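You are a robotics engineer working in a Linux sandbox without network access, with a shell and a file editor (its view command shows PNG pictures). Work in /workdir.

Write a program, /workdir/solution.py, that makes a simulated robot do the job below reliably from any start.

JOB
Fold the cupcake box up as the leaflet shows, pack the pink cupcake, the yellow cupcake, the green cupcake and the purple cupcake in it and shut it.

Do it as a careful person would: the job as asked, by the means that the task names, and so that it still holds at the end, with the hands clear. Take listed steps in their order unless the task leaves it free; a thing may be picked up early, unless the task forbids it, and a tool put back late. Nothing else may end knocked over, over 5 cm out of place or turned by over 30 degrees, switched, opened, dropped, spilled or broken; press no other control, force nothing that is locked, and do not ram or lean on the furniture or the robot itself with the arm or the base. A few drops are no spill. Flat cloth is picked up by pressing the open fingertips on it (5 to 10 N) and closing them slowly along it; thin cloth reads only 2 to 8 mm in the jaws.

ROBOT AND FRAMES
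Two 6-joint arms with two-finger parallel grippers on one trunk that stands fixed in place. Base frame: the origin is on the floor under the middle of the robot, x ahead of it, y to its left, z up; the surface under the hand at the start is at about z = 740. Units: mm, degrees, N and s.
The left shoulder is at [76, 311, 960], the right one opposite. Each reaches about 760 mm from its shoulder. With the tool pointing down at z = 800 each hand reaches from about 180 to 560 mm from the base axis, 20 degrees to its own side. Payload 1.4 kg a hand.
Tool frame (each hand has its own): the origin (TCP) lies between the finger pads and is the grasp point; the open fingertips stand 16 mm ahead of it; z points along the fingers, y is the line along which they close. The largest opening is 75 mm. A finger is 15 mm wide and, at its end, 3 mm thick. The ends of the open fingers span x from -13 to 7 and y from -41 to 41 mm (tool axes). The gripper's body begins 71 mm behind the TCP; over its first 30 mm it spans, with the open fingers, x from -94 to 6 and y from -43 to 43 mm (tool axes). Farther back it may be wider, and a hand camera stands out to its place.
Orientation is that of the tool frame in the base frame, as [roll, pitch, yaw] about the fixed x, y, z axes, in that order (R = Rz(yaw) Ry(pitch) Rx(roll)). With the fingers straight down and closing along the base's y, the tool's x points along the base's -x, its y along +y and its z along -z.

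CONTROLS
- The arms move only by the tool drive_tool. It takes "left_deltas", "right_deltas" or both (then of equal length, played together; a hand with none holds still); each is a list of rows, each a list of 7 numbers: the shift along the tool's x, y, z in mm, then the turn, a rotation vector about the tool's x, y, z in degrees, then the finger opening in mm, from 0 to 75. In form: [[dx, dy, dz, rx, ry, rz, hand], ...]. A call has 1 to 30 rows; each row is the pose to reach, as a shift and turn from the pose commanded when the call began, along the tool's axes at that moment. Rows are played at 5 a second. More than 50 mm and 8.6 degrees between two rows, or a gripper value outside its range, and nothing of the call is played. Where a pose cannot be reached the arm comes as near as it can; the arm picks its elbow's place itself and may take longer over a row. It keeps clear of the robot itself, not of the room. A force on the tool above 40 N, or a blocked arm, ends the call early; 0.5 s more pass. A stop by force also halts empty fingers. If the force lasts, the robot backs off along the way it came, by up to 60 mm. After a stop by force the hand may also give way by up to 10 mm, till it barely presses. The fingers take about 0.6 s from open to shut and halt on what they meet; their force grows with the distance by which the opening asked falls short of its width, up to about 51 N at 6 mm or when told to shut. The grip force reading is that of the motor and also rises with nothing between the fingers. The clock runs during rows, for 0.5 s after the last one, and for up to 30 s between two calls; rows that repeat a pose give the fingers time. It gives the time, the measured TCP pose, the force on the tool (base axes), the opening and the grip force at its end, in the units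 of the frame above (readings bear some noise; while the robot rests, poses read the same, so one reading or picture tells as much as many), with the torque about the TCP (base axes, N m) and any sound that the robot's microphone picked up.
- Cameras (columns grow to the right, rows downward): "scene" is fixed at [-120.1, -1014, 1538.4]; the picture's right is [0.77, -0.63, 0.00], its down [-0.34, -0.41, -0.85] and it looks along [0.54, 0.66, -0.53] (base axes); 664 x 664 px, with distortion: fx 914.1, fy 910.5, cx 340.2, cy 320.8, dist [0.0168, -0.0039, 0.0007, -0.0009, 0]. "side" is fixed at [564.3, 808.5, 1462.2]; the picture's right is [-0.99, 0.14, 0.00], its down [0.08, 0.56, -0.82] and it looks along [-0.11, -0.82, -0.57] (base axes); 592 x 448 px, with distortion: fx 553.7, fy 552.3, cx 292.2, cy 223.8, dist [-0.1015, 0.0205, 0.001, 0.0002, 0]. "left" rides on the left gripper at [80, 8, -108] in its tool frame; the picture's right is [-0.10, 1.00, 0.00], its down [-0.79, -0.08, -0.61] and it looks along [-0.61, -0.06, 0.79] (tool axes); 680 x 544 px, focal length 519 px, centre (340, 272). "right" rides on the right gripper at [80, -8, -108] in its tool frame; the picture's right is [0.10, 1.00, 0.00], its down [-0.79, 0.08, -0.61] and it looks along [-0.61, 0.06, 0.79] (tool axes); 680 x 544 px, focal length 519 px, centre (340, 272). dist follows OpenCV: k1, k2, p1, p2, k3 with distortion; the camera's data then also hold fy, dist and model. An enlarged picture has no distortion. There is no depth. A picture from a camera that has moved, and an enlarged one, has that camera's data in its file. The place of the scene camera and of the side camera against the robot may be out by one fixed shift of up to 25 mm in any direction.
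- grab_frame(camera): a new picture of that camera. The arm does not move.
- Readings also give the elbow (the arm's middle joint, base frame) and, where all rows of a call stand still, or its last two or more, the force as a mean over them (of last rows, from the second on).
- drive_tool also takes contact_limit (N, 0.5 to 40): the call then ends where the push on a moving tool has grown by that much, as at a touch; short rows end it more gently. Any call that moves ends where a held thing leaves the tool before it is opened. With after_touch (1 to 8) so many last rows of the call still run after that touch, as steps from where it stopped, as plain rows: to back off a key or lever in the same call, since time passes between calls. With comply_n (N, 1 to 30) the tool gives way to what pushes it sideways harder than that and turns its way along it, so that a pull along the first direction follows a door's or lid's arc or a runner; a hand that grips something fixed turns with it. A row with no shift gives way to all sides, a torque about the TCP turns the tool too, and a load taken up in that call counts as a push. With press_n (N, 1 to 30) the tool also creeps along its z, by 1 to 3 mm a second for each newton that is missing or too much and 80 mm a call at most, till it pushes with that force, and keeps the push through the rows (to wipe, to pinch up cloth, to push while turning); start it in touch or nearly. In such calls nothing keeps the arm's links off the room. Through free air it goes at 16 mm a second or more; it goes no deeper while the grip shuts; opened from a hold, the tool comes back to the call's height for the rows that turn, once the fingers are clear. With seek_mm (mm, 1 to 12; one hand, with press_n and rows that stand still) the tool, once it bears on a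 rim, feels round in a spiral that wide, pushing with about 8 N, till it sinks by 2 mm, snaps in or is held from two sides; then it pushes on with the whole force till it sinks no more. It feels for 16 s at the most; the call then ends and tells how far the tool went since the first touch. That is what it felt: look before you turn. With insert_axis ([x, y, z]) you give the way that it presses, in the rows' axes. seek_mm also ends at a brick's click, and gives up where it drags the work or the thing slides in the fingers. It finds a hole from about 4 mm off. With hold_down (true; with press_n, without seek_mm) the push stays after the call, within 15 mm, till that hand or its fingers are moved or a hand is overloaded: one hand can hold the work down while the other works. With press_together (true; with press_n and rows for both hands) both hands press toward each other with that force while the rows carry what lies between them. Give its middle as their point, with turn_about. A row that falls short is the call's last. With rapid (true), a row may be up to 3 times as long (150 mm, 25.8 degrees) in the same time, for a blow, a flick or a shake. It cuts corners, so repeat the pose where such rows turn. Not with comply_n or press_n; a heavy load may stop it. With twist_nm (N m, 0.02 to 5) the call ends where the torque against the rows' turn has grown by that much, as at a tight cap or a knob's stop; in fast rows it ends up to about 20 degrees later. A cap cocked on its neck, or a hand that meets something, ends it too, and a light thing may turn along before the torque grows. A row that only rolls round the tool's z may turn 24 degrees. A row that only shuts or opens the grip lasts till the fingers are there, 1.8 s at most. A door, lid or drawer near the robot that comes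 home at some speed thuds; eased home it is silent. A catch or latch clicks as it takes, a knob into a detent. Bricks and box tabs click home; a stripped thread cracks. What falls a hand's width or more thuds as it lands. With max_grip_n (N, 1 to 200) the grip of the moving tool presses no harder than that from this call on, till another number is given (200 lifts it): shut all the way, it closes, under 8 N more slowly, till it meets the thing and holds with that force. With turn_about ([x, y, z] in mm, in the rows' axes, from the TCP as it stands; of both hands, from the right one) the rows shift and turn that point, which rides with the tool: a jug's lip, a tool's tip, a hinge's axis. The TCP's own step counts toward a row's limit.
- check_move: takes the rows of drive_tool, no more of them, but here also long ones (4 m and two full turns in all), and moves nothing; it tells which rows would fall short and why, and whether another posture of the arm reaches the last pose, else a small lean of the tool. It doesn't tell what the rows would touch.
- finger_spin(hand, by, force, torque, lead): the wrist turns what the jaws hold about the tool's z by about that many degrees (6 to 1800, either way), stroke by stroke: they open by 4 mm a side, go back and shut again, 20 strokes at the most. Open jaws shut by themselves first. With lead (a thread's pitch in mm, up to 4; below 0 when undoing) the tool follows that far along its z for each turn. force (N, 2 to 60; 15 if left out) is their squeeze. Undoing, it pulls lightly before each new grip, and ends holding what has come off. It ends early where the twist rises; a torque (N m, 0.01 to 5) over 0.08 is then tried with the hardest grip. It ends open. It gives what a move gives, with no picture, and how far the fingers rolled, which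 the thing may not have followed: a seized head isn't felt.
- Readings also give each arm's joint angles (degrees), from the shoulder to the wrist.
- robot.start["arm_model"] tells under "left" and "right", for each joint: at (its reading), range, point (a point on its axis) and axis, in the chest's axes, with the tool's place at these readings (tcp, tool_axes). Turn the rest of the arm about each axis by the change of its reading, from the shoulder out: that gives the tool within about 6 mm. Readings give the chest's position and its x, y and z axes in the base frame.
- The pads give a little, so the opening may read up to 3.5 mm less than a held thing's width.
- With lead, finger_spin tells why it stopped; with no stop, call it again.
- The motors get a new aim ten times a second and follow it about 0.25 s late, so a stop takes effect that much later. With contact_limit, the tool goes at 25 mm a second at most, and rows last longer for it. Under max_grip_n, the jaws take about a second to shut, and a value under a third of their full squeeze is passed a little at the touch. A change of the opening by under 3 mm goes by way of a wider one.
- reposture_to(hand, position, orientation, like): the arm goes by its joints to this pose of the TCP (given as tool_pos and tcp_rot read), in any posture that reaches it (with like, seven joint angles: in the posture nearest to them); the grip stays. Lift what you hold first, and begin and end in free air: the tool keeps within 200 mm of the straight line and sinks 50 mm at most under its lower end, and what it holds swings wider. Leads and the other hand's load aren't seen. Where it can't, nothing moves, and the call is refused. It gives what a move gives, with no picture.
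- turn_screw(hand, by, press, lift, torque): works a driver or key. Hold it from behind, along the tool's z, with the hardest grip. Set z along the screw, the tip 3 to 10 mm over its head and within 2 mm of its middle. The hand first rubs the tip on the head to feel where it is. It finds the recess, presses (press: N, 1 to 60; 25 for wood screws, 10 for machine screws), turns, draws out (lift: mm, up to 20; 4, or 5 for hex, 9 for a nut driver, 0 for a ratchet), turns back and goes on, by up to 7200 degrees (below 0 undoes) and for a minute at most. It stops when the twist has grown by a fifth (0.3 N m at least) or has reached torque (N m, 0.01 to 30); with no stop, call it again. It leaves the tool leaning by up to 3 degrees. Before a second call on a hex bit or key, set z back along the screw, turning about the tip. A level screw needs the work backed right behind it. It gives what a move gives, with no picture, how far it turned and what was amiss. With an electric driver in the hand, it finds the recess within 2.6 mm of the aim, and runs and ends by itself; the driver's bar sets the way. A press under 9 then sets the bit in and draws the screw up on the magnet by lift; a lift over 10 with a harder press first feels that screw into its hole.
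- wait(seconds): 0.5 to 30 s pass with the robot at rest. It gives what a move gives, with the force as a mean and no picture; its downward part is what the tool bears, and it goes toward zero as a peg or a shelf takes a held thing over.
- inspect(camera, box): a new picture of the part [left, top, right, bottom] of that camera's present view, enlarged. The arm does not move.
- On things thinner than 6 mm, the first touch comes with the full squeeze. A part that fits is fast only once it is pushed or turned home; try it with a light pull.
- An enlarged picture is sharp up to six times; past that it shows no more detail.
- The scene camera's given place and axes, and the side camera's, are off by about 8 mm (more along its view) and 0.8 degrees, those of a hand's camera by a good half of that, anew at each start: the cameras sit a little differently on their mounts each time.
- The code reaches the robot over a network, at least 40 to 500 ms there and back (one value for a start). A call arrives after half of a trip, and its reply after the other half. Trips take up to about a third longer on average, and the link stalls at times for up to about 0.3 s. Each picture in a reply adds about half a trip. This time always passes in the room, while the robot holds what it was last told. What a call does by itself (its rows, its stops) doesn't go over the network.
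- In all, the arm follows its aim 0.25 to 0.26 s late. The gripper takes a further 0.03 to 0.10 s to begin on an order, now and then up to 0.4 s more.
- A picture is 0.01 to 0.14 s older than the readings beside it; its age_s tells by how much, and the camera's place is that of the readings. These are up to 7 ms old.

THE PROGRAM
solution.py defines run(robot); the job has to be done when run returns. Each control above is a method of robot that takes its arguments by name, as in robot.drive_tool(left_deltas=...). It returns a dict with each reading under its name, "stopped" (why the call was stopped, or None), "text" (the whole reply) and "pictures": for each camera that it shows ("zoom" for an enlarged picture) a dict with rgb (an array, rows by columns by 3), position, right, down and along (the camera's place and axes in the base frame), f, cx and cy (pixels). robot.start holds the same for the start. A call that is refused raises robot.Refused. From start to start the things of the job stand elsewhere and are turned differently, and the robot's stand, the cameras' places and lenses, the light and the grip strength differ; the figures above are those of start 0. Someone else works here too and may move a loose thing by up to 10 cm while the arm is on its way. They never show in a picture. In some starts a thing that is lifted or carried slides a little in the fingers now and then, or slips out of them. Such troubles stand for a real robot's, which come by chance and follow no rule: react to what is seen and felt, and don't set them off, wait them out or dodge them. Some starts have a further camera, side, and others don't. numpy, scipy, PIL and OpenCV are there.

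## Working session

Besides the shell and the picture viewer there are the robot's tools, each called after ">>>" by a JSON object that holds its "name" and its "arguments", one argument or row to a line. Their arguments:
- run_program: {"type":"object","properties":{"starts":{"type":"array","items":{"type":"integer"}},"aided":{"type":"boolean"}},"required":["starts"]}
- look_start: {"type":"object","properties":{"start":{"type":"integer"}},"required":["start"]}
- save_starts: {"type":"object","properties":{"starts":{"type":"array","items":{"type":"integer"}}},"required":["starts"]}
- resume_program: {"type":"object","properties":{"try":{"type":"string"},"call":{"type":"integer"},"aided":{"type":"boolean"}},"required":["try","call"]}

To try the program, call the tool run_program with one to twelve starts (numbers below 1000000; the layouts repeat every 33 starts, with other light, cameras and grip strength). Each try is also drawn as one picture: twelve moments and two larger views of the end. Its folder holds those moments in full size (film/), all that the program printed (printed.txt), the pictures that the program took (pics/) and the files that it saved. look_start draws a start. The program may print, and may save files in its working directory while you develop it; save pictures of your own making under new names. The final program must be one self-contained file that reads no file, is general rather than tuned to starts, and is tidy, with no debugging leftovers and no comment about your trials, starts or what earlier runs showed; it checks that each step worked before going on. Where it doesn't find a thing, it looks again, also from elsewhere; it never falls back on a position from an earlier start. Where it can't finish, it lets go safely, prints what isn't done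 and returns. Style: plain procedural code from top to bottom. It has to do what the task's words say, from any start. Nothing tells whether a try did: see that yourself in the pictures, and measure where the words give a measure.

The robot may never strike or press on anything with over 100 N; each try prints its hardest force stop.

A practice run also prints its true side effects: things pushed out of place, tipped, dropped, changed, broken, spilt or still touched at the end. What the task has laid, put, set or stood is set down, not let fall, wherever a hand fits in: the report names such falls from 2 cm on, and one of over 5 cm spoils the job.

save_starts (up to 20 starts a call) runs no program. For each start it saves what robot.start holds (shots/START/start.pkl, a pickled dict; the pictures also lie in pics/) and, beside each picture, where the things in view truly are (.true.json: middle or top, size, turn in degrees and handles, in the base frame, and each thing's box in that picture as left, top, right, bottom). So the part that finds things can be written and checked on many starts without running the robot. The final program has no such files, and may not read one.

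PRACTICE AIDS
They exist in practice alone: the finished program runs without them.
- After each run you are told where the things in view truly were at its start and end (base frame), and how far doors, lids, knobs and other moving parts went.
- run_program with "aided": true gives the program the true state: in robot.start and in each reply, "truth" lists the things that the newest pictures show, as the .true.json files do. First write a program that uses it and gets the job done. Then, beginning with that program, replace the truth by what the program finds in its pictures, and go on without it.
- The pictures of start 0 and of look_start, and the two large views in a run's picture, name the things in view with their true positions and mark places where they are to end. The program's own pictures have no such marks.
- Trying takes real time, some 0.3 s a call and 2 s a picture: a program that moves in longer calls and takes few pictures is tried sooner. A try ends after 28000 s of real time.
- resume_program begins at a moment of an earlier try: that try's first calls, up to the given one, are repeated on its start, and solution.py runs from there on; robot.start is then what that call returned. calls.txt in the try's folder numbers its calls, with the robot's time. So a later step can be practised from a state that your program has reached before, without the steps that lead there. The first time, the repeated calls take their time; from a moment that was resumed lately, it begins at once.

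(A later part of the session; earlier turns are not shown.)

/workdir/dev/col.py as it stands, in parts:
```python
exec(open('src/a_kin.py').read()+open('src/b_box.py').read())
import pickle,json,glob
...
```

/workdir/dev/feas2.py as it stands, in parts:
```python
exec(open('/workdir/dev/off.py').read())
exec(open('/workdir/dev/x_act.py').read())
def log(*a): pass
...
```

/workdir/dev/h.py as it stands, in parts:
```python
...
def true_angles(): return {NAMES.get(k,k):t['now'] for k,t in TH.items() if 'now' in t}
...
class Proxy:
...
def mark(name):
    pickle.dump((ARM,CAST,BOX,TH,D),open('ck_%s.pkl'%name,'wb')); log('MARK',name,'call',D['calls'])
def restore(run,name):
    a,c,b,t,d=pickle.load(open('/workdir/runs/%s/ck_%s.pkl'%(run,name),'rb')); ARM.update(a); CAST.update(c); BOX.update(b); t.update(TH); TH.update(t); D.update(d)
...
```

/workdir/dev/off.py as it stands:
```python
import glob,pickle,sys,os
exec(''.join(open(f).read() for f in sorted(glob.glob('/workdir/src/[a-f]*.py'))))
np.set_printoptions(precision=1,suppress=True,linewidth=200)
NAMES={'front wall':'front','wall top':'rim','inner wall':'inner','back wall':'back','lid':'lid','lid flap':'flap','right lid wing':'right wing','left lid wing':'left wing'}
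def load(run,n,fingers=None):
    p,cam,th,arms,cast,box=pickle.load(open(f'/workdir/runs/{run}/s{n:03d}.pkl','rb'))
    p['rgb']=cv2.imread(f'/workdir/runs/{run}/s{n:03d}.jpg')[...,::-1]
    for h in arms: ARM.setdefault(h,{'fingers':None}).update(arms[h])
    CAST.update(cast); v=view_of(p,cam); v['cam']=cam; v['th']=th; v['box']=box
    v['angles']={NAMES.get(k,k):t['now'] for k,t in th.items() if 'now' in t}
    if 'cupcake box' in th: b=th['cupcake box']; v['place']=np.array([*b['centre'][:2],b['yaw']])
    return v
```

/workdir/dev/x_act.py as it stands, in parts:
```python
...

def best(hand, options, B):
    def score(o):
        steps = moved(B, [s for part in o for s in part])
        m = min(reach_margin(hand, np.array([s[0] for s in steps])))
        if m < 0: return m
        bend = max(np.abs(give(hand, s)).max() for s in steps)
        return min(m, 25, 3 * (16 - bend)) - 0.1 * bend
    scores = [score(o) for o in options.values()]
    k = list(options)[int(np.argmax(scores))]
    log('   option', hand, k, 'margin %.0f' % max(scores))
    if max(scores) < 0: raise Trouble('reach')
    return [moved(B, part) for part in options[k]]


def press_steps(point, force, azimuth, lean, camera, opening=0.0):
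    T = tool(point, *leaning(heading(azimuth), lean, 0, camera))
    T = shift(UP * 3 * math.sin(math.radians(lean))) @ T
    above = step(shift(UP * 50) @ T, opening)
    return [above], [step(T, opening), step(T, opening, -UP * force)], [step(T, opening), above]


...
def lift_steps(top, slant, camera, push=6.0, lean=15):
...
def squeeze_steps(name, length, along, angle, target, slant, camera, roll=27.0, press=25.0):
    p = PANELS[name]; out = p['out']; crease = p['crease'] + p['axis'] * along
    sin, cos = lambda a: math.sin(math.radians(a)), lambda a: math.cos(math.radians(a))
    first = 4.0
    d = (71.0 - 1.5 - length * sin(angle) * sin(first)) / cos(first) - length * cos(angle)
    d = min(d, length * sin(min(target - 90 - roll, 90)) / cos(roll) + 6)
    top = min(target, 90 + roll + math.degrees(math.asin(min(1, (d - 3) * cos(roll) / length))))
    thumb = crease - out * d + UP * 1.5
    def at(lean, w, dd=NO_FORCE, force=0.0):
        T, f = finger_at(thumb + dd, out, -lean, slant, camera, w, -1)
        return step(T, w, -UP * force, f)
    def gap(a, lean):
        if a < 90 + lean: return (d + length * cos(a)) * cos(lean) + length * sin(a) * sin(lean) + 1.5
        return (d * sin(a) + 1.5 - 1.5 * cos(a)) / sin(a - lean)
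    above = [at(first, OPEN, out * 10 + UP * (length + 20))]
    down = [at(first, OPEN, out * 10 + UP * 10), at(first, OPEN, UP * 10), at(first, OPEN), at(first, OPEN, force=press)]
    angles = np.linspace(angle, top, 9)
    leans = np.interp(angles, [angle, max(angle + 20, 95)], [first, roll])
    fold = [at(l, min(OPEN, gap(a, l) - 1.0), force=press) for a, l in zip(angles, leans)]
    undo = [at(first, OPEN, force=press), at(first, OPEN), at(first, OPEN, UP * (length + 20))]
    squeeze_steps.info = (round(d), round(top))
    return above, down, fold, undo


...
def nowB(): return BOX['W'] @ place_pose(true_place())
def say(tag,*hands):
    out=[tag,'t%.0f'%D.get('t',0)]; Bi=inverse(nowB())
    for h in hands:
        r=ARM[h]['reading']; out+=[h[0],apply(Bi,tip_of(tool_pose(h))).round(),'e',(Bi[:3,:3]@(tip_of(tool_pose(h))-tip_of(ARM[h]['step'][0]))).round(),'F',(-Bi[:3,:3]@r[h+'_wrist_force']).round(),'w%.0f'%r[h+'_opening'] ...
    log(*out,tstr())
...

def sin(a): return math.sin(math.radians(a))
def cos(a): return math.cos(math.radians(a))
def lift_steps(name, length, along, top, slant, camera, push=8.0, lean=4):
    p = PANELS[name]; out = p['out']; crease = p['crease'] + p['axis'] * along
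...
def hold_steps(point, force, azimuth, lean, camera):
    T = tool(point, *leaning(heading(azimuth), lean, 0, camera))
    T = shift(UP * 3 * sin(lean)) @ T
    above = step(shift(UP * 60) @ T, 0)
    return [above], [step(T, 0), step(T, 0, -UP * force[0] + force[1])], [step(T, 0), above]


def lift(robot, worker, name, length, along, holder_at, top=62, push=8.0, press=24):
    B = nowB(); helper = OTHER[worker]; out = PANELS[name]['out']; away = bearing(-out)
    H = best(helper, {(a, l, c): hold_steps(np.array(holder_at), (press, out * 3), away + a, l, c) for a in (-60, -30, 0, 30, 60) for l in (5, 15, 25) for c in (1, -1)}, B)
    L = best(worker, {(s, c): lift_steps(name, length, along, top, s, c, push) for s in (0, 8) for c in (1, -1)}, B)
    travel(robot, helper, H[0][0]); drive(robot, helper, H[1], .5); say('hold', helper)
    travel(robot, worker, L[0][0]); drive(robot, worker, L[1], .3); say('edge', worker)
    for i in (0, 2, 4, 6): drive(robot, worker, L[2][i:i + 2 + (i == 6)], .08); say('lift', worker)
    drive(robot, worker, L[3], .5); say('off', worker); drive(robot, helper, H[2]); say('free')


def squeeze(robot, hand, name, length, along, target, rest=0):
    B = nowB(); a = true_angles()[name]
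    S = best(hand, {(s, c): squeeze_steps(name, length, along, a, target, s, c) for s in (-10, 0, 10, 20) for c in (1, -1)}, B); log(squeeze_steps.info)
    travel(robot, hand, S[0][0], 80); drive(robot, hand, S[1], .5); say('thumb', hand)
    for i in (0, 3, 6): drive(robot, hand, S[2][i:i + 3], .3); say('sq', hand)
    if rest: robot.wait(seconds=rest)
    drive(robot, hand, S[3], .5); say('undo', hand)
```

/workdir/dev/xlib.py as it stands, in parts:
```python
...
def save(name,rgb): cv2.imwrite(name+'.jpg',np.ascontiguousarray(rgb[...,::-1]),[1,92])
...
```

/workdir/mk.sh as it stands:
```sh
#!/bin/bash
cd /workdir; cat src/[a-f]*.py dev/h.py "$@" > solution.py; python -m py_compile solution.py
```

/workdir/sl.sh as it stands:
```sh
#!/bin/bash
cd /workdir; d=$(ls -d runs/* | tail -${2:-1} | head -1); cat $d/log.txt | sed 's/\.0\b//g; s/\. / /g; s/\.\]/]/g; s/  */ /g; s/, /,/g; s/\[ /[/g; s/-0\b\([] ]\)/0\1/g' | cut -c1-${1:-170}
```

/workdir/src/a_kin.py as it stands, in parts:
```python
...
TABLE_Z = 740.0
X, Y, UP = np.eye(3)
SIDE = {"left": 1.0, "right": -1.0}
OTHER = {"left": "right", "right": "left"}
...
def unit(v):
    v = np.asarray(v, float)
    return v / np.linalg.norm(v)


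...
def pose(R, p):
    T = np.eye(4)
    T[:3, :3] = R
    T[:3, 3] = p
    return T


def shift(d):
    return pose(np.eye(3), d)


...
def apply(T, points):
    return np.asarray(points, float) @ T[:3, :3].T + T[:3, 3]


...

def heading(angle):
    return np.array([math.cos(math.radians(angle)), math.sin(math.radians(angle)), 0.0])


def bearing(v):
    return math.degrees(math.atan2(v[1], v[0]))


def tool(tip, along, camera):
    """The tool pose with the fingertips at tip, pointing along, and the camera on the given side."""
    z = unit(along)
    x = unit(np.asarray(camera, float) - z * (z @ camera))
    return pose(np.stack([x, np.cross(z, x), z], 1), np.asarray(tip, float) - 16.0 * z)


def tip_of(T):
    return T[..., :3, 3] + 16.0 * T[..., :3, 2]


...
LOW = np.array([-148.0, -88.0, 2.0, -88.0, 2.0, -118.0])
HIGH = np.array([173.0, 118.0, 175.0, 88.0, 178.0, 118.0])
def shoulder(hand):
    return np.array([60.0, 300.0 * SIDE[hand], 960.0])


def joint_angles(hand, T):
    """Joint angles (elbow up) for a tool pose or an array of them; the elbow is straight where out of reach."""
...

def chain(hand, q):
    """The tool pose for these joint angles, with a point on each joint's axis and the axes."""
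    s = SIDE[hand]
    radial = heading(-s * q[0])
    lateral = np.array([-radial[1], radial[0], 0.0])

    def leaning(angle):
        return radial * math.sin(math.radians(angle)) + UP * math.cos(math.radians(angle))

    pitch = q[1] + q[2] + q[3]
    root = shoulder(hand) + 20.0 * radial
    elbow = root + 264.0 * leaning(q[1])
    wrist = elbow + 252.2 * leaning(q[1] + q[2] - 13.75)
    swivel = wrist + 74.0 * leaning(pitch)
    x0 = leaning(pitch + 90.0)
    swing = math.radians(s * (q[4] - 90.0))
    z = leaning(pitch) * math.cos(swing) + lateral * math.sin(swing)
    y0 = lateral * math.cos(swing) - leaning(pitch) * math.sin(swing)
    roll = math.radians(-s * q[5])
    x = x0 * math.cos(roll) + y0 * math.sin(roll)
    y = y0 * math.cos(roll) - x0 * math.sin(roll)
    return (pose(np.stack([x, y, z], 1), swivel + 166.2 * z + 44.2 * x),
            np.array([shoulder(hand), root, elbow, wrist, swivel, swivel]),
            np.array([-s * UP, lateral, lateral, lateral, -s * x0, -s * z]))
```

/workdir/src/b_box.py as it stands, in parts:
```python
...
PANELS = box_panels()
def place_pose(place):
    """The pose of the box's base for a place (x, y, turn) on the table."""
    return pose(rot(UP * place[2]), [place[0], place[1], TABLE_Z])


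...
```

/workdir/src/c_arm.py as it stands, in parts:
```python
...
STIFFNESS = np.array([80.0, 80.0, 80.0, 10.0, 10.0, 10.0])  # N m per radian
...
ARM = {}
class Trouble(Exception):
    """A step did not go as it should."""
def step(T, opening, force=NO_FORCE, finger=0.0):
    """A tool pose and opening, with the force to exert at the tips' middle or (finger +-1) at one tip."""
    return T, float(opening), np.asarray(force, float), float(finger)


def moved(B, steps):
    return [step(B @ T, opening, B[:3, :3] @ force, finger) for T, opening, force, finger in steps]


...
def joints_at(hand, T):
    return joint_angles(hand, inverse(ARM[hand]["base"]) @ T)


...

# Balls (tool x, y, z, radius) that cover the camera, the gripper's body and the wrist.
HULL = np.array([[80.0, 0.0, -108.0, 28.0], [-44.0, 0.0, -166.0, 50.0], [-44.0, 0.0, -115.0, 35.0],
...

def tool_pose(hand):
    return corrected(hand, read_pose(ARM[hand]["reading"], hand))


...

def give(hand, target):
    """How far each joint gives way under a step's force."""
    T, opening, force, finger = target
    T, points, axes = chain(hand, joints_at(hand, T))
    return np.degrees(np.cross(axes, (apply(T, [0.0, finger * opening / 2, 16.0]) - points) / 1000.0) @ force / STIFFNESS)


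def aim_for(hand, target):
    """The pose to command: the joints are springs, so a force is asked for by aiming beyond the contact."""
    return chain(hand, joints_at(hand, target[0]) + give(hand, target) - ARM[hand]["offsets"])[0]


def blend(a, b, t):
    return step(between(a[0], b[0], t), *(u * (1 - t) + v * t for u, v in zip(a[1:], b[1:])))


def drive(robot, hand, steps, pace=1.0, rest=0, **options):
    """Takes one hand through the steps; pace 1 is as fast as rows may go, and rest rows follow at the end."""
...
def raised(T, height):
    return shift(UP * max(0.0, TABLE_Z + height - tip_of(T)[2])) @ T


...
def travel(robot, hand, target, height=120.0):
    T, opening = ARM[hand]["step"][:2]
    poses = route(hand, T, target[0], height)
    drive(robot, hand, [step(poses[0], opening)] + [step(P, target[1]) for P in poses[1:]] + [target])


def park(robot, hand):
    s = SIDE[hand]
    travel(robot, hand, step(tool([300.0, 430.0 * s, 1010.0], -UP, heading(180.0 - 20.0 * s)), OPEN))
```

```bash
cd /workdir; cat > dev/t_cm.py <<'E'
exec(open('/workdir/dev/off.py').read())
import re,collections
data=pickle.load(open('/workdir/runs/037_start10/cm.pkl','rb'))
pairs=[];body=[]
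c=collections.Counter()
for T,t in data:
    rows=[int(x) for m in re.findall(r'short: row ([\d,]+)',t) for x in m.split(',') if x]
    why=set(re.findall(r'would meet (the other arm|the robot.s body|itself)',t))
    bad=4 in rows; first=min(rows) if rows else 9
    c[len(T),bad,first,tuple(why)]+=1
    if len(T)==2 and (not rows or why=={'the other arm'}): pairs.append((T,bad,first))
    if len(T)==1 and (not rows or why=={"the robot's body"}): body.append((T,bad,first))
print(c)
def frames(hand,T):
    Tt,p,a=chain(hand,joint_angles(hand,T)); return T,p,a
def balls(hand,T,x):
    T,p,a=frames(hand,T)
    fore=unit(p[3]-p[2]); up=np.cross(fore,a[2]); 
    B=[(p[1]+(p[2]-p[1])*t,x[0]) for t in (.3,.6,.8,1)]
    knee=p[2]+up*x[1]
    B+=[(knee+(p[3]-knee)*t,x[2]) for t in (.1,.25,.4,.55,.7,.85)]+[(p[3],x[3]),(p[4],x[4]),((p[3]+p[4])/2,x[4])]
    loc=[([-44,0,-166],x[5]),([-44,0,-120],x[6]),([x[13],-8*-SIDE[hand],x[14]],x[7]),([30,0,-110],x[8]),([-75,30,-85],x[9]),([-75,-30,-85],x[9]),([-10,30,-85],x[10]),([-10,-30,-85],x[10]),([0,0,5],x[11]),([-15,0,-35],x[12])]
    B+=[(apply(T,l),r) for l,r in loc]
    return np.array([b[0] for b in B]),np.array([b[1] for b in B])
x0=np.array([40,50,32,40,38,42,38,28,15,22,22,12,22,80,-108.])
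def gaps(x,S):
    o=[]
    for T,bad,f in S:
        (a,ra),(b,rb)=balls('left',T['left'],x),balls('right',T['right'],x)
        o.append((np.linalg.norm(a[:,None]-b,axis=-1)-ra[:,None]-rb).min())
    return np.array(o)
S=[p for p in pairs if p[1] or p[2]==9]
y=np.array([p[1] for p in S]); g=gaps(x0,S)
for lo in range(-40,80,10): m=(g>=lo)&(g<lo+10); print(lo,m.sum(),y[m].sum(), sum(1 for p,k in zip(S,m) if k and p[2]==4))
# body
print('body')
R=[]
for T,bad,f in body:
    h=list(T)[0]; a,r=balls(h,T[h],x0); a=a[10:]*[1,SIDE[h],1]; r=r[10:]; k=(a[:,0]-r).argmin()
    R.append((a[k,0]-r[k],a[k,1],a[k,2],bad,f,k))
R=np.array(R)
import PIL.Image,PIL.ImageDraw
im=PIL.Image.new('RGB',(1300,620),'white'); d=PIL.ImageDraw.Draw(im)
for x,yy,z,bad,f,k in R:
    col='red' if bad and f==4 else 'orange' if bad else 'green' if f==9 else 'gray'
    d.ellipse([yy+200-3,600-2*x-3,yy+203,603-2*x],fill=col); d.ellipse([z+20-3,600-2*x-3,z+23,603-2*x],fill=col)
for x in range(0,300,50): d.line([0,600-2*x,1300,600-2*x],fill='lightgray'); d.text((0,600-2*x),str(x),fill='black')
for v in range(-200,501,100): d.text((v+200,605),str(v),fill='black')
for v in range(750,1251,100): d.text((v+20,605),str(v),fill='black')
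im.save('pics/cm.png')
E
python dev/t_cm.py
```

```text
Counter({(2, False, 9, ()): 329, (2, False, 3, ('the other arm',)): 197, (1, False, 9, ()): 143, (1, False, 3, ("the robot's body",)): 63, (1, True, 4, ("the robot's body",)): 44, (2, True, 4, ("the robot's body",)): 21, (2, False, 1, ()): 20, (2, True, 3, ('the other arm',)): 17, (2, False, 2, ('the other arm',)): 16, (2, False, 1, ('the other arm',)): 15, (2, True, 4, ('the other arm',)): 13, (2, False, 2, ()): 12, (2, True, 1, ('the other arm',)): 4, (2, False, 3, ()): 1, (2, True, 4, ('the other arm', "the robot's body")): 1, (2, True, 4, ()): 1, (2, True, 1, ("the robot's body",)): 1, (2, True, 3, ('the other arm', "the robot's body")): 1, (2, True, 2, ('the other arm',)): 1})
-40 10 6 1
-30 16 4 3
-20 19 3 1
-10 21 6 3
0 24 8 3
10 28 3 0
20 37 3 2
30 35 1 0
40 27 0 0
50 30 0 0
60 20 0 0
70 16 0 0
body
```

View /workdir/pics/cm.png

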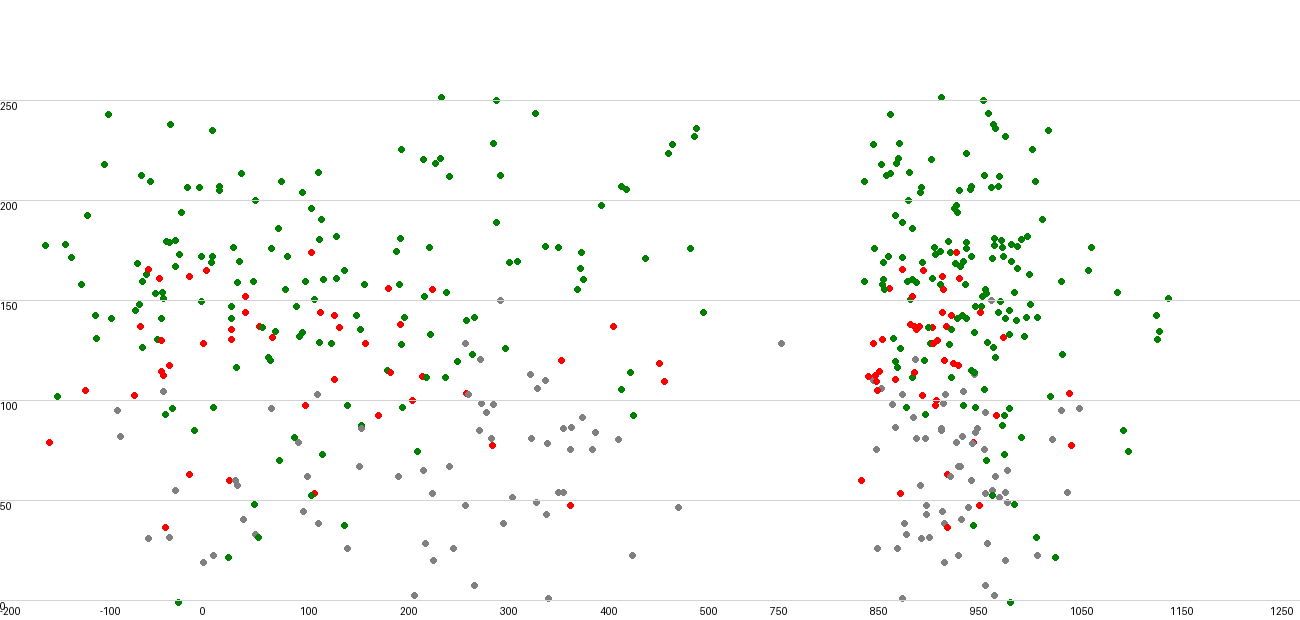

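```bash
cd /workdir; cat > dev/t_cm2.py <<'E'
exec(open('/workdir/dev/off.py').read())
import re
from scipy.optimize import minimize
for h in SIDE: ARM[h]={'base':np.eye(4),'offsets':np.zeros(6)}
data=pickle.load(open('/workdir/runs/037_start10/cm.pkl','rb'))
def frames(hand,T):
    _,p,a=chain(hand,joint_angles(hand,T)); F=[]
    for i,j in ((1,2),(2,3),(3,4)):
        z=unit(p[j]-p[i]); y=a[2]; F.append(pose(np.stack([np.cross(y,z),y*SIDE[hand],z],1),p[i]))
    F.append(pose(np.stack([-SIDE[hand]*a[4],np.cross(T[:3,2],-a[4]),T[:3,2]],1),p[4]))
    F.append(T@np.diag([1,1,1,1.]))
    return np.array(F)
P=[];Bd=[]
for T,t in data:
    rows=[int(x) for m in re.findall(r'short: row ([\d,]+)',t) for x in m.split(',') if x]
    why=set(re.findall(r'would meet (the other arm|the robot.s body|itself)',t)); first=min(rows) if rows else 9
    if rows and len(why)!=1: continue
    for r,TT in ((3,{h:raised(T[h],120) for h in T}),(4,T)):
        if first<r: continue
        if len(T)==2 and (first>r or why=={'the other arm'}): P.append((frames('left',TT['left']),frames('right',TT['right']),first==r))
        if (first>r or why=={"the robot's body"}): Bd.append(([frames(h,TT[h]) for h in (list(TT)*2)[:2]],first==r))
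FL=np.array([p[0] for p in P]);FR=np.array([p[1] for p in P]);y=np.array([p[2] for p in P])
FB=np.array([b[0] for b in Bd]);yb=np.array([b[1] for b in Bd])
M=[(0,0,0,150,40),(0,0,0,264,42),(1,-45,0,50,35),(1,-35,0,120,30),(1,-15,0,190,32),(1,0,0,252,40),(2,0,0,74,40),(3,0,0,20,40),
(4,-44,0,-120,42),(4,80,0,-108,30),(4,30,0,-120,15),(4,-75,30,-85,22),(4,-75,-30,-85,22),(4,-10,30,-85,22),(4,-10,-30,-85,22),(4,0,0,5,12),(4,-15,0,-35,22),(4,-44,60,-105,15),(4,-44,-60,-105,15),(4,100,0,-135,15)]
link=np.array([m[0] for m in M]); x0=np.r_[np.array([m[1:] for m in M],float).ravel(),135,960,900,330]
def pts(F,b): return np.einsum('...kij,kj->...ki',F[...,link,:3,:3],b[:,:3])+F[...,link,:3,3]
def gaps(x,sm=None):
    b=x[:-4].reshape(-1,4); A,B=pts(FL,b),pts(FR,b)
    g=(np.linalg.norm(A[:,:,None]-B[:,None],axis=-1)-b[:,3][:,None]-b[:,3]).reshape(len(A),-1).min(1)
    C=pts(FB,b)[:,:,5:]; r=b[5:,3]
    d=np.stack([C[...,0]-x[-4],np.maximum(C[...,2]-x[-3],x[-2]-C[...,2]),np.abs(C[...,1])-x[-1]],-1)
    plate=np.linalg.norm(np.maximum(d,0),axis=-1)+np.minimum(d.max(-1),0)
    basej=np.linalg.norm(np.stack([C[...,0]-70,np.abs(C[...,1])-300,np.maximum(np.abs(C[...,2]-950)-40,0)],-1),axis=-1)-50
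    gb=(np.minimum(plate,basej)-r).reshape(len(C),-1).min(1)
    return g,gb
def res(x):
    g,gb=gaps(x); m=np.r_[np.where(y,g,-g),np.where(yb,gb,-gb)]
    return np.r_[np.sqrt(np.log1p(np.log1p(np.exp(np.clip(m/4,-30,30))))+1e-9),(x-x0)/35]
def rep(x):
    g,gb=gaps(x)
    for lo in range(-30,50,10): m=(g>=lo)&(g<lo+10); k=(gb>=lo)&(gb<lo+10); print(lo,m.sum(),y[m].sum(),'|',k.sum(),yb[k].sum())
    print('far',(g>=50).sum(),y[g>=50].sum(),(gb>=50).sum(),yb[gb>=50].sum())
rep(x0); x=least_squares(res,x0,diff_step=None,x_scale=10,max_nfev=40).x; rep(x); print(np.c_[link,x[:-4].reshape(-1,4)].round(),x[-4:])
E
time python dev/t_cm2.py
```

```text
Traceback (most recent call last):
  File "/workdir/dev/t_cm2.py", line 44, in <module>
    rep(x0); x=least_squares(res,x0,diff_step=None,x_scale=10,max_nfev=40).x; rep(x); print(np.c_[link,x[:-4].reshape(-1,4)].round(),x[-4:])
    ~~~^^^^
  File "/workdir/dev/t_cm2.py", line 41, in rep
    g,gb=gaps(x)
         ~~~~^^^
  File "/workdir/dev/t_cm2.py", line 29, in gaps
    b=x[:-4].reshape(-1,4); A,B=pts(FL,b),pts(FR,b)
                                ~~~^^^^^^
  File "/workdir/dev/t_cm2.py", line 27, in pts
    def pts(F,b): return np.einsum('...kij,kj->...ki',F[...,link,:3,:3],b[:,:3])+F[...,link,:3,3]
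                         ~~~~~~~~~~~~~~~~~~~~~~~~~~~~~~~~~~~~~~~~~~~~~~~~~~~~~~~^~~~~~~~~~~~~~~~~
ValueError: operands could not be broadcast together with shapes (919,20,3) (20,919,3) 

real	0m3.114s
user	0m2.710s
sys	0m0.091s
```

```bash
cd /workdir; sed -i "s/^def pts(F,b):.*/def pts(F,b): G=np.take(F,link,-3); return np.einsum('...kij,kj->...ki',G[...,:3,:3],b[:,:3])+G[...,:3,3]/" dev/t_cm2.py; time python dev/t_cm2.py
```

```text
-30 93 45 | 39 20
-20 58 31 | 42 19
-10 72 23 | 46 14
0 79 23 | 47 10
10 70 12 | 55 12
20 93 9 | 50 6
30 60 4 | 64 8
40 53 1 | 64 3
far 240 0 687 3
-30 31 30 | 13 12
-20 36 33 | 27 25
-10 37 35 | 69 54
0 87 17 | 64 15
10 76 2 | 65 6
20 68 0 | 74 3
30 70 0 | 65 4
40 67 1 | 76 0
far 334 1 688 0
[[   0.   -1.    1.  151.   38.]
 [   0.    5.  -12.  270.   50.]
 [   1.  -45.   -0.   50.   35.]
 [   1.   -8.   -8.  117.   23.]
 [   1.   -8.    0.  179.   42.]
 [   1.   21.   -7.  270.   46.]
 [   2.   11.   -8.   75.   39.]
 [   3.  -30.    8.   -4.   57.]
 [   4.  -40.    0. -124.   22.]
 [   4.   80.   -0. -104.    1.]
 [   4.   18.   -3. -126.    3.]
 [   4.  -69.   18.  -99.    7.]
 [   4.  -76.  -36.  -76.   -9.]
 [   4.    4.    2.  -63.   21.]
 [   4.   -4.  -41.  -67.    5.]
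 [   4.    2.   -1.   14.    1.]
 [   4.  -19.   -1.  -32.   -7.]
 [   4.  -53.   50.  -97.    6.]
 [   4.  -26.  -62. -112.    8.]
 [   4.  106.  -13. -125.   -9.]] [163.4 920.2 908.8 404.8]
real	3m23.022s
user	2m23.352s
sys	0m21.476s
```

```bash
cd /workdir; python - <<'E'
s=open('src/a_kin.py').read()
i=s.index('def chain(')
s=s[:i]+'''def chain(hand, q):
    """The tool pose for joint angles (or an array of them), with a point on each joint's axis and the axes."""
    s = SIDE[hand]
    q = np.moveaxis(np.radians(q), -1, 0)[..., None]
    radial = X * np.cos(q[0]) - s * Y * np.sin(q[0])
    lateral = Y * np.cos(q[0]) + s * X * np.sin(q[0])

    def leaning(angle):
        return radial * np.sin(angle) + UP * np.cos(angle)

    pitch, swing, roll = q[1] + q[2] + q[3], s * (q[4] - np.pi / 2), -s * q[5]
    root = shoulder(hand) + 20.0 * radial
    elbow = root + 264.0 * leaning(q[1])
    wrist = elbow + 252.2 * leaning(q[1] + q[2] - np.radians(13.75))
    swivel = wrist + 74.0 * leaning(pitch)
    x0 = leaning(pitch + np.pi / 2)
    y0 = lateral * np.cos(swing) - leaning(pitch) * np.sin(swing)
    z = leaning(pitch) * np.cos(swing) + lateral * np.sin(swing)
    x = x0 * np.cos(roll) + y0 * np.sin(roll)
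    y = y0 * np.cos(roll) - x0 * np.sin(roll)
    return (pose(np.stack([x, y, z], -1), swivel + 166.2 * z + 44.2 * x),
            np.stack([root - 20.0 * radial, root, elbow, wrist, swivel, swivel], -2),
            np.stack([0 * z - s * UP, lateral, lateral, lateral, -s * x0, -s * z], -2))
'''
s=s.replace('''    T = np.eye(4)
    T[:3, :3] = R
    T[:3, 3] = p
    return T
''','''    T = np.zeros(np.shape(R)[:-2] + (4, 4))
    T[..., :3, :3], T[..., :3, 3], T[..., 3, 3] = R, p, 1.0
    return T
''')
s=s.replace('''def heading(angle):
    return np.array([math.cos(math.radians(angle)), math.sin(math.radians(angle)), 0.0])
''','''def sin(angle):
    return math.sin(math.radians(angle))


def cos(angle):
    return math.cos(math.radians(angle))


def heading(angle):
    return X * cos(angle) + Y * sin(angle)
''')
open('src/a_kin.py','w').write(s)
s=open('src/c_arm.py').read()
i=s.index('# Balls (tool'); j=s.index('def tool_pose')
s=s[:i]+'''# Balls (tool x, y, z) that cover the camera, the gripper and the fingers, and the radii of these and the arm's balls.
HULL = np.array([[80.0, 0.0, -108.0], [-44.0, 0.0, -120.0], [-80.0, 30.0, -86.0], [-80.0, -30.0, -86.0],
                 [-5.0, 30.0, -86.0], [-5.0, -30.0, -86.0], [-12.0, 0.0, -40.0]])
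RADII = np.array([28.0, 38.0, 16.0, 16.0, 16.0, 16.0, 22.0, 57.0, 42.0, 48.0, 42.0, 32.0, 50.0, 40.0])


def arm_balls(hand, q):
    """The middles of the balls that cover an arm, from the hand to the shoulder."""
    T, points, axes = chain(hand, q)
    root, elbow, wrist, swivel = (points[..., i, :] for i in range(1, 5))
    links = [swivel + 30.0 * SIDE[hand] * axes[..., 4, :], swivel, wrist * 1.07 - elbow * 0.07, wrist * 0.7 + elbow * 0.3,
             (wrist + elbow) / 2, elbow, elbow * 0.6 + root * 0.4]
    hull = HULL @ np.swapaxes(T[..., :3, :3], -1, -2) + T[..., None, :3, 3]
    return np.concatenate([hull, np.stack(links, -2)], -2)


def joint_margin(hand, q):
    """How far joint angles are from their limits (degrees), and the arm from the robot's shoulder plate (in 2 mm)."""
    balls = arm_balls(hand, q)[..., :10, :]
    plate = np.hypot(np.maximum(balls[..., 0] - 165.0, 0.0), np.maximum(balls[..., 2] - 920.0, 0.0)) - RADII[:10]
    return np.minimum(np.minimum(q - LOW, HIGH - q).min(-1), np.minimum(q[..., 2] - 32.0, plate.min(-1)) / 2)


def reach_margin(hand, T):
    q = joints_at(hand, T)
    return np.minimum(joint_margin(hand, q), (arm_balls(hand, q)[..., 2] - RADII - TABLE_Z).min(-1))


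def arms_gap(left, right):
    """The least distance between the arms, for two sets of their balls."""
    distances = np.linalg.norm(left.reshape(-1, len(RADII), 1, 1, 3) - right.reshape(-1, len(RADII), 3), axis=-1)
    return (distances - RADII[:, None, None] - RADII).min()


'''+s[j:]
i=s.index('def give'); j=s.index('def blend')
s=s[:i]+'''def give(hand, target):
    """How far each joint gives way under the force of a step (or of arrays of steps)."""
    T, opening, force, finger = target
    T, points, axes = chain(hand, joints_at(hand, T))
    contact = tip_of(T) + T[..., :3, 1] * np.asarray(finger * opening / 2)[..., None]
    return np.degrees((np.cross(axes, contact[..., None, :] - points) * force[..., None, :]).sum(-1) / 1000.0 / STIFFNESS)


def aim_for(hand, target):
    """The pose to command: the joints are springs, so a force is asked for by aiming beyond the contact."""
    return chain(hand, joints_at(hand, target[0]) + give(hand, target) - ARM[hand]["offsets"])[0]


'''+s[j:]
open('src/c_arm.py','w').write(s)

s=open('dev/x_act.py').read()
s=s.replace('''def sin(a): return math.sin(math.radians(a))
def cos(a): return math.cos(math.radians(a))
''','').replace("    sin, cos = lambda a: math.sin(math.radians(a)), lambda a: math.cos(math.radians(a))\n","")
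i=s.index('def best'); j=s.index('def press_steps')
s=s[:i]+'''def rate(hand, option, B):
    steps = [np.array(x) for x in zip(*moved(B, [s for part in option for s in part]))]
    q, bend = joints_at(hand, steps[0]), give(hand, steps)
    aim = q + bend - ARM[hand]['offsets']
    m = min(reach_margin(hand, steps[0]).min(), joint_margin(hand, aim).min() + 3, 3 * (16 - np.abs(bend).max()), 20)
    return m - 0.1 * np.abs(bend).max(), arm_balls(hand, np.r_[q, aim])


def best(hand, options, B):
    scores = [rate(hand, o, B)[0] for o in options.values()]
    k = list(options)[int(np.argmax(scores))]
    log('   option', hand, k, 'margin %.0f' % max(scores))
    if max(scores) < 0: raise Trouble('reach')
    return [moved(B, part) for part in options[k]]


def best2(hand, options, others, B):
    a = {k: rate(hand, o, B) for k, o in options.items()}; b = {k: rate(OTHER[hand], o, B) for k, o in others.items()}
    sc = {(i, j): (min(a[i][0], b[j][0], arms_gap(a[i][1], b[j][1]) / 3), a[i][0], b[j][0]) for i in a for j in b if a[i][0] > 0 and b[j][0] > 0}
    if not sc: raise Trouble('reach %.0f %.0f' % (max(x[0] for x in a.values()), max(x[0] for x in b.values())))
    i, j = max(sc, key=lambda k: sc[k][0] + .02 * sum(sc[k]))
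    log('   option', hand, i, j, np.array(sc[i, j]).round())
    if sc[i, j][0] < 0: raise Trouble('gap')
    return [moved(B, part) for part in options[i]], [moved(B, part) for part in others[j]]


'''+s[j:]
i=s.index("    H = best(helper"); j=s.index("    travel(robot, helper, H")
s=s[:i]+'''    L, H = best2(worker, {(s, c): lift_steps(name, length, along, top, s, c, push) for s in (-20, -10, 0, 10, 20) for c in (1, -1)},
                 {(a, l, c): hold_steps(np.array(holder_at), (press, out * 3), away + a, l, c) for a in range(-120, 121, 30) for l in (10, 20, 30) for c in (1, -1)}, B)
'''+s[j:]
open('dev/x_act.py','w').write(s)
E
cat > dev/t1.py <<'E'
exec(open('/workdir/dev/off.py').read())
exec(open('/workdir/dev/x_act.py').read())
log=print
for h in SIDE: ARM[h]={'base':np.eye(4),'offsets':np.zeros(6)}
import time
for pl in ([391,-19,182],[420,0,180],[440,-60,180],[440,60,180],[400,-50,140],[400,-50,220]):
  B=place_pose(pl); print(pl)
  for worker in SIDE:
    for name,ha in (('right side',[-70,0,3.]),('left side',[70,0,3.])):
        out=PANELS[name]['out']; away=bearing(-out); t=time.time()
        try: best2(worker, {(s, c): lift_steps(name, 53.5, 0, 62, s, c, 8) for s in (-20, -10, 0, 10, 20) for c in (1, -1)},
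                 {(a, l, c): hold_steps(np.array(ha), (24, out * 3), away + a, l, c) for a in range(-120, 121, 30) for l in (10, 20, 30) for c in (1, -1)}, B)
        except Trouble as e: print(worker,name,e)
E
time python dev/t1.py
```

```text
[391, -19, 182]
   option left (20, -1) (-90, 30, -1) [ 9. 12. 10.]
left left side reach -3 19
   option right (20, 1) (90, 30, 1) [ 9. 12. 12.]
   option right (-20, 1) (-30, 10, -1) [ 2.  2. 19.]
[420, 0, 180]
   option left (20, -1) (-90, 30, -1) [ 9. 19.  9.]
left left side reach -10 19
   option right (20, 1) (90, 30, 1) [ 9. 19.  9.]
right left side reach -10 19
[440, -60, 180]
   option left (20, -1) (-90, 30, -1) [ 8. 19.  8.]
left left side reach -10 19
   option right (10, 1) (120, 20, 1) [ 2. 18.  3.]
right left side reach -10 19
[440, 60, 180]
   option left (10, -1) (-120, 20, -1) [ 2. 18.  3.]
left left side reach -10 19
   option right (20, 1) (90, 30, 1) [ 8. 19.  8.]
right left side reach -10 19
[400, -50, 140]
   option left (-20, 1) (-90, 10, -1) [ 7.  7. 19.]
left left side reach -10 19
right right side reach 16 -10
   option right (20, -1) (0, 10, 1) [19. 19. 19.]
[400, -50, 220]
   option left (20, -1) (120, 30, 1) [-19.   7.   6.]
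left right side gap
   option left (20, 1) (0, 10, 1) [14. 14. 19.]
   option right (-20, -1) (90, 10, -1) [ 8.  8. 19.]
right left side reach -10 19
real	0m11.937s
user	0m6.295s
sys	0m1.124s
```

```bash
cd /workdir; cat >> dev/x_act.py <<'E'


def drag(robot, h, to, P=(0, 0, 3.)):
    B = nowB(); d = np.array([*to, TABLE_Z]) - B[:3, 3]
    opts = {}
    for a in range(0, 360, 30):
        for l in (0, 15, 30):
            T = shift(UP * 3 * sin(l)) @ tool(P, *leaning(heading(a), 0, l, 1)); dl = B[:3, :3].T @ d; f = -UP * 7 + 3.4 * unit(dl)
            opts[a, l] = ([step(shift(UP * 70) @ T, 40)], [step(T, 40), step(T, 40, -UP * 7)], [step(T, 40, f), step(shift(dl) @ T, 40, f)], [step(shift(dl) @ T, 40), step(shift(dl + UP * 70) @ T, 40)])
    S = best(h, opts, B)
    travel(robot, h, S[0][0]); drive(robot, h, S[1] + S[2] + S[3], .4); say('dragged', h)
E
cat > dev/e14.py <<'E'
def run(robot):
    robot=Proxy(robot); restore('031_start10','dragged')
    lift(robot,'left','right side',53.5,0,[-70,0,3.]); mark('l1')
    park(robot,'left'); drag(robot,'right',[380,-130]); park(robot,'right')
    lift(robot,'right','left side',53.5,0,[60,0,3.]); mark('l2')
    park(robot,'left')
    for k in range(3):
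        if true_angles()['right side']<86: squeeze(robot,'right','right side',53.5,0,170)
    mark('s1')
E
./mk.sh dev/x_cal.py dev/x_act.py dev/e14.py
```

```text
(no output)
```

>>> {"name": "resume_program", "arguments": {
  "try": "031_start10",
  "call": 33,
  "aided": true
}}

```text
start 10: the program crashed; ended at 108 s after 9 calls; force stops 0; side effects: cake box is still touched; cake box left side is still touched; picture: runs/038_start10/film.png
truly, at the start (base frame, mm): cupcake box middle [413.0, -6.0, 741.0], turned 173.0 degrees; pink cupcake middle [633.0, 80.0, 761.0], turned -125.0 degrees; cupcake box inside top [413.0, -8.0, 743.0], turned 173.0 degrees; yellow cupcake middle [400.0, 282.0, 761.0], turned 117.0 degrees; green cupcake middle [640.0, 235.0, 761.0], turned -166.0 degrees; purple cupcake middle [444.0, 352.0, 761.0], turned 5.0 degrees; cupcake box right back ear middle [297.0, -99.0, 741.0], turned to 0.0 degrees (shut 90.0, open 0.0); cupcake box right side middle [311.0, 7.0, 741.0], turned to -0.0 degrees (shut 90.0, open 0.0); cupcake box back wall middle [399.0, -113.0, 741.0], turned to -0.0 degrees (shut 90.0, open 0.0); cupcake box right lid wing middle [293.0, -207.0, 741.0], turned to 0.0 degrees (shut 90.0, open 0.0); cupcake box right front ear middle [325.0, 114.0, 741.0], turned to -0.0 degrees (shut 90.0, open 0.0); cupcake box lid middle [385.0, -215.0, 741.0], turned to -0.0 degrees (shut 90.0, open 0.0); cupcake box front wall middle [427.0, 101.0, 741.0], turned to -0.0 degrees (shut 90.0, open 0.0); cupcake box inner wall middle [435.0, 160.0, 741.0], turned to -0.0 degrees (shut 90.0, open 0.0); cupcake box wall top middle [431.0, 131.0, 741.0], turned to -0.0 degrees (shut 90.0, open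 0.0); cupcake box left back ear middle [501.0, -126.0, 741.0], turned to 0.0 degrees (shut 90.0, open 0.0)
truly, at the end (base frame, mm): cupcake box middle [401.0, -29.0, 742.0], turned -180.0 degrees; pink cupcake middle [633.0, 80.0, 761.0], turned -125.0 degrees; cupcake box inside top [401.0, -31.0, 743.0], turned -180.0 degrees; yellow cupcake middle [400.0, 282.0, 761.0], turned 117.0 degrees; green cupcake middle [640.0, 235.0, 761.0], turned -166.0 degrees; purple cupcake middle [444.0, 352.0, 761.0], turned 5.0 degrees; cupcake box left side middle [504.0, -29.0, 742.0], turned to 0.2 degrees (shut 90.0, open 0.0); cupcake box right side middle [298.0, -30.0, 742.0], turned to -0.1 degrees (shut 90.0, open 0.0); cupcake box left back ear middle [505.0, -136.0, 742.0], turned to 0.1 degrees (shut 90.0, open 0.0); cupcake box left front ear middle [503.0, 79.0, 742.0], turned to 0.1 degrees (shut 90.0, open 0.0); cupcake box back wall middle [402.0, -138.0, 742.0], turned to 0.1 degrees (shut 90.0, open 0.0); cupcake box right front ear middle [297.0, 77.0, 742.0], turned to 0.0 degrees (shut 90.0, open 0.0); cupcake box front wall middle [400.0, 79.0, 742.0], turned to 0.4 degrees (shut 90.0, open 0.0); cupcake box right back ear middle [299.0, -138.0, 741.0], turned to 0.0 degrees (shut 90.0, open 0.0); cupcake box wall top middle [400.0, 109.0, 742.0], turned to -0.0 degrees (shut 90.0, open 0.0); cupcake box inner wall middle [399.0, 138.0, 742.0], turned to -0.0 degrees (shut 90.0, open 0.0)
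truly, parts that move: cupcake box right back ear turns from 90 (shut) to 0 (open) degrees: 0 at the start, 0 to 0.1 on the way, 0 at the end; cupcake box right side turns from 90 (shut) to 0 (open) degrees: -0 at the start, -0.4 to 9.6 on the way, -0.1 at the end; cupcake box back wall turns from 90 (shut) to 0 (open) degrees: -0 at the start, -0 to 2.4 on the way, 0.1 at the end; cupcake box right lid wing turns from 90 (shut) to 0 (open) degrees: 0 at the start, 0 to 0 on the way, 0 at the end; cupcake box right front ear turns from 90 (shut) to 0 (open) degrees: -0 at the start, -0 to -0 on the way, 0 at the end; cupcake box lid turns from 90 (shut) to 0 (open) degrees: -0 at the start, -0 to -0 on the way, -0 at the end; cupcake box front wall turns from 90 (shut) to 0 (open) degrees: -0 at the start, -0 to 1 on the way, 0.4 at the end; cupcake box inner wall turns from 90 (shut) to 0 (open) degrees: -0 at the start, -0 to -0 on the way, -0 at the end
Traceback (most recent call last):
  File "solution.py", line 838, in run
    lift(robot,'left','right side',53.5,0,[-70,0,3.]); mark('l1')
    ~~~~^^^^^^^^^^^^^^^^^^^^^^^^^^^^^^^^^^^^^^^^^^^^^
  File "solution.py", line 815, in lift
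    drive(robot, worker, L[3], .5); say('off', worker); drive(robot, helper, H[2]); say('free')
    ~~~~~^^^^^^^^^^^^^^^^^^^^^^^^^
  File "solution.py", line 324, in drive
    raise Trouble("the %s arm was held up: %s" % (hand, reading["stopped"] or "it fell short"))
<run_path>.Trouble: the left arm was held up: it fell short
```

```bash
cd /workdir; ./sl.sh 250
```

```text
 option left (20,-1) (-90,20,-1) [10 10 11]
hold t91 r [-66 4 -1] e [4 4 -5] F [3 1 -24] w0 
edge t99 l [127 -11 -1] e [-6 -11 -4] F [-8 -1 0] w0 box(401,-30,742,-179 t0) 
lift t101 l [127 -11 3] e [-5 -11 -7] F [-6 1 1] w0 rs=3 
lift t102 l [127 -11 13] e [-1 -11 -11] F [-5 0 3] w0 box(401,-30,745,-179 t2) B=1 rs=7 ls=2 
lift t104 l [127 -11 22] e [6 -11 -16] F [-6 -1 2] w0 box(401,-30,747,-179 t4) B=2 rs=9 ls=4 
lift t107 l [127 -9 32] e [23 -12 -20] F [-6 -1 2] w0 box(402,-29,751,-180 t7) B=2 rs=10 F=1 ls=7 
 ODD ['left hand out of reach,approached as far as the arm can: row 5 (row 5: the arm would meet the other arm; short by 19 mm and 0 degrees)']
```

```bash
cd /workdir; ls runs/038_start10 runs/038_start10/film; tail -4 runs/038_start10/calls.txt | cut -c1-300
```

```text
runs/038_start10:
calls.txt
film
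film.png
log.txt
printed.txt
solution.py

runs/038_start10/film:
00_81s.png
01_81s.png
02_89s.png
03_89s.png
04_96s.png
05_96s.png
06_101s.png
07_101s.png
08_107s.png
09_107s.png
10_108s.png
11_108s.png
39 102.4 s drive_tool
40 104.2 s drive_tool
41 106.7 s drive_tool
42 108.3 s drive_tool
```

View /workdir/runs/038_start10/film.png

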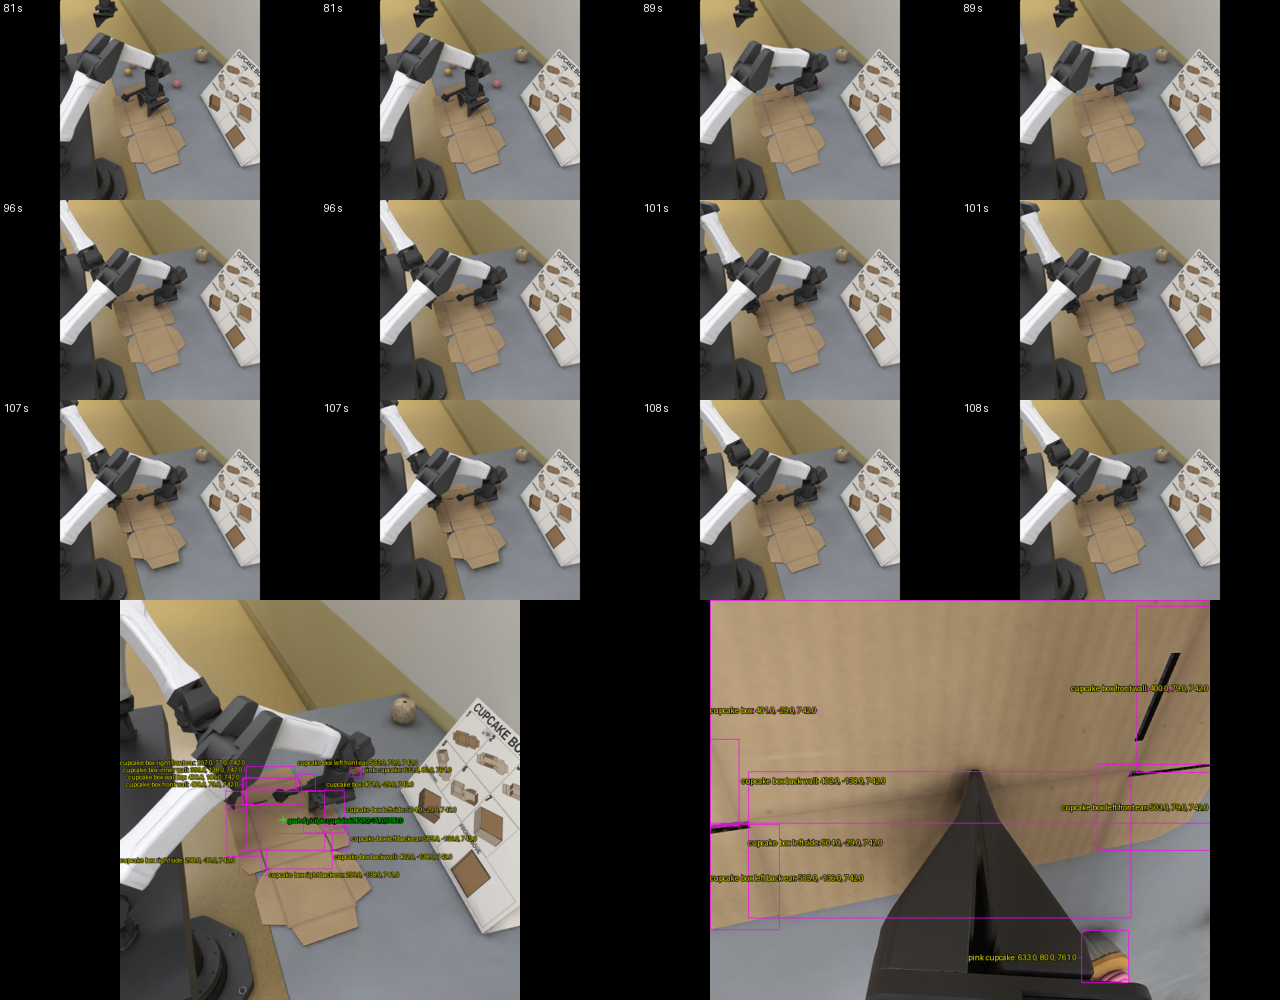

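```bash
cd /workdir
cat > dev/t1.py <<'E'
exec(open('/workdir/dev/off.py').read())
exec(open('/workdir/dev/x_act.py').read())
log=print
a,c,b,t,d=pickle.load(open('/workdir/runs/031_start10/ck_dragged.pkl','rb')); ARM.update(a)
B=b['W']@place_pose([401,-30,-179])
L=lift_steps('right side',53.5,0,62,20,-1,8); H=hold_steps(np.array([-70,0,3.]),(24,X*3),90,20,-1)
def balls(h,s): 
    s=moved(B,[s])[0]; q=joints_at(h,s[0]); return arm_balls(h,q+give(h,s)-ARM[h]['offsets']),arm_balls(h,q-ARM[h]['offsets'])
for s in L[2][-1:]+L[3]:
  for i in (0,1):
    A=balls('left',s)[0]; Bb=balls('right',H[1][1])[i]
    g=np.linalg.norm(A[:,None]-Bb,axis=-1)-RADII[:,None]-RADII
    o=np.dstack(np.unravel_index(np.argsort(g.ravel())[:4],g.shape))[0]; print([(int(i),int(j),round(g[i,j])) for i,j in o],end=' | ')
  print()
print(A.round().T,'\n',Bb.round().T)
E
python dev/t1.py
```

```text
[(7, 12, 53), (6, 0, 54), (7, 11, 61), (2, 11, 71)] | [(2, 0, 53), (6, 0, 59), (4, 0, 61), (7, 11, 71)] | 
[(7, 12, 46), (6, 0, 61), (7, 11, 63), (2, 11, 67)] | [(6, 0, 64), (4, 0, 65), (7, 12, 67), (7, 11, 68)] | 
[(7, 12, 42), (2, 12, 70), (2, 11, 71), (7, 11, 77)] | [(7, 12, 58), (7, 11, 74), (6, 0, 77), (4, 0, 84)] | 
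[(7, 12, 41), (2, 12, 57), (2, 11, 70), (1, 12, 76)] | [(7, 12, 52), (7, 11, 73), (6, 0, 82), (2, 11, 86)] | 
[[ 265.  262.  294.  234.  295.  235.  269.  272.  258.  250.  205.  181.  121.  101.]
 [  73.  -34.  -81.  -82.  -13.  -14.  -40.  -38.  -15.   -2.   69.  107.  203.  235.]
 [ 922.  986.  973.  968.  941.  936.  900. 1040. 1028. 1087. 1128. 1151. 1206. 1108.]] 
 [[ 391.  515.  549.  552.  474.  477.  483.  541.  515.  519.  440.  398.  291.  206.]
 [ -70.  -70.  -28.  -84.  -31.  -87.  -43.  -73.  -86.  -84. -121. -141. -191. -231.]
 [ 858.  872.  851.  830.  850.  829.  796.  920.  915.  982. 1015. 1034. 1079. 1032.]]
```

```bash
cd /workdir; python - <<'E'
s=open('dev/t_cm2.py').read()
s=s[:s.index('FL=np.array')].replace("P.append((frames('left',TT['left']),frames('right',TT['right']),first==r))","P.append((TT,first==r))").replace("Bd.append(([frames(h,TT[h]) for h in (list(TT)*2)[:2]],first==r))","Bd.append((TT,first==r))")
s+='''
y=np.array([p[1] for p in P]); yb=np.array([p[1] for p in Bd])
G=[]
for T,_ in P:
    A,Bb=(arm_balls(h,joint_angles(h,T[h])) for h in SIDE); G.append(np.linalg.norm(A[:,None]-Bb,axis=-1)-RADII[:,None]-RADII)
G=np.array(G); g=G.min((1,2))
gb=np.array([min(2*joint_margin(h,np.clip(joint_angles(h,T[h]),LOW,HIGH)) if 0 else (lambda b:(np.hypot(np.maximum(b[:,0]-165,0),np.maximum(b[:,2]-920,0))-RADII[:10]).min())(arm_balls(h,joint_angles(h,T[h]))[:10]) for h in T) for T,_ in Bd])
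for lo in range(-40,70,10): m=(g>=lo)&(g<lo+10); k=(gb>=lo)&(gb<lo+10); print(lo,m.sum(),y[m].sum(),'|',k.sum(),yb[k].sum())
for i in np.nonzero(y&(g>8))[0]: print(round(g[i]),np.unravel_index(G[i].argmin(),G[i].shape))
'''
open('dev/t_cm3.py','w').write(s)
E
python dev/t_cm3.py | sed 's/np.int64//g'
```

```text
-40 49 38 | 6 6
-30 60 38 | 88 63
-20 63 23 | 45 23
-10 62 17 | 49 13
0 74 9 | 71 14
10 71 2 | 66 3
20 65 1 | 77 1
30 67 1 | 77 0
40 66 0 | 59 0
50 57 0 | 55 0
60 40 0 | 61 0
11 ((9), (7))
26 ((0), (7))
8 ((9), (10))
33 ((0), (7))
16 ((7), (9))
```

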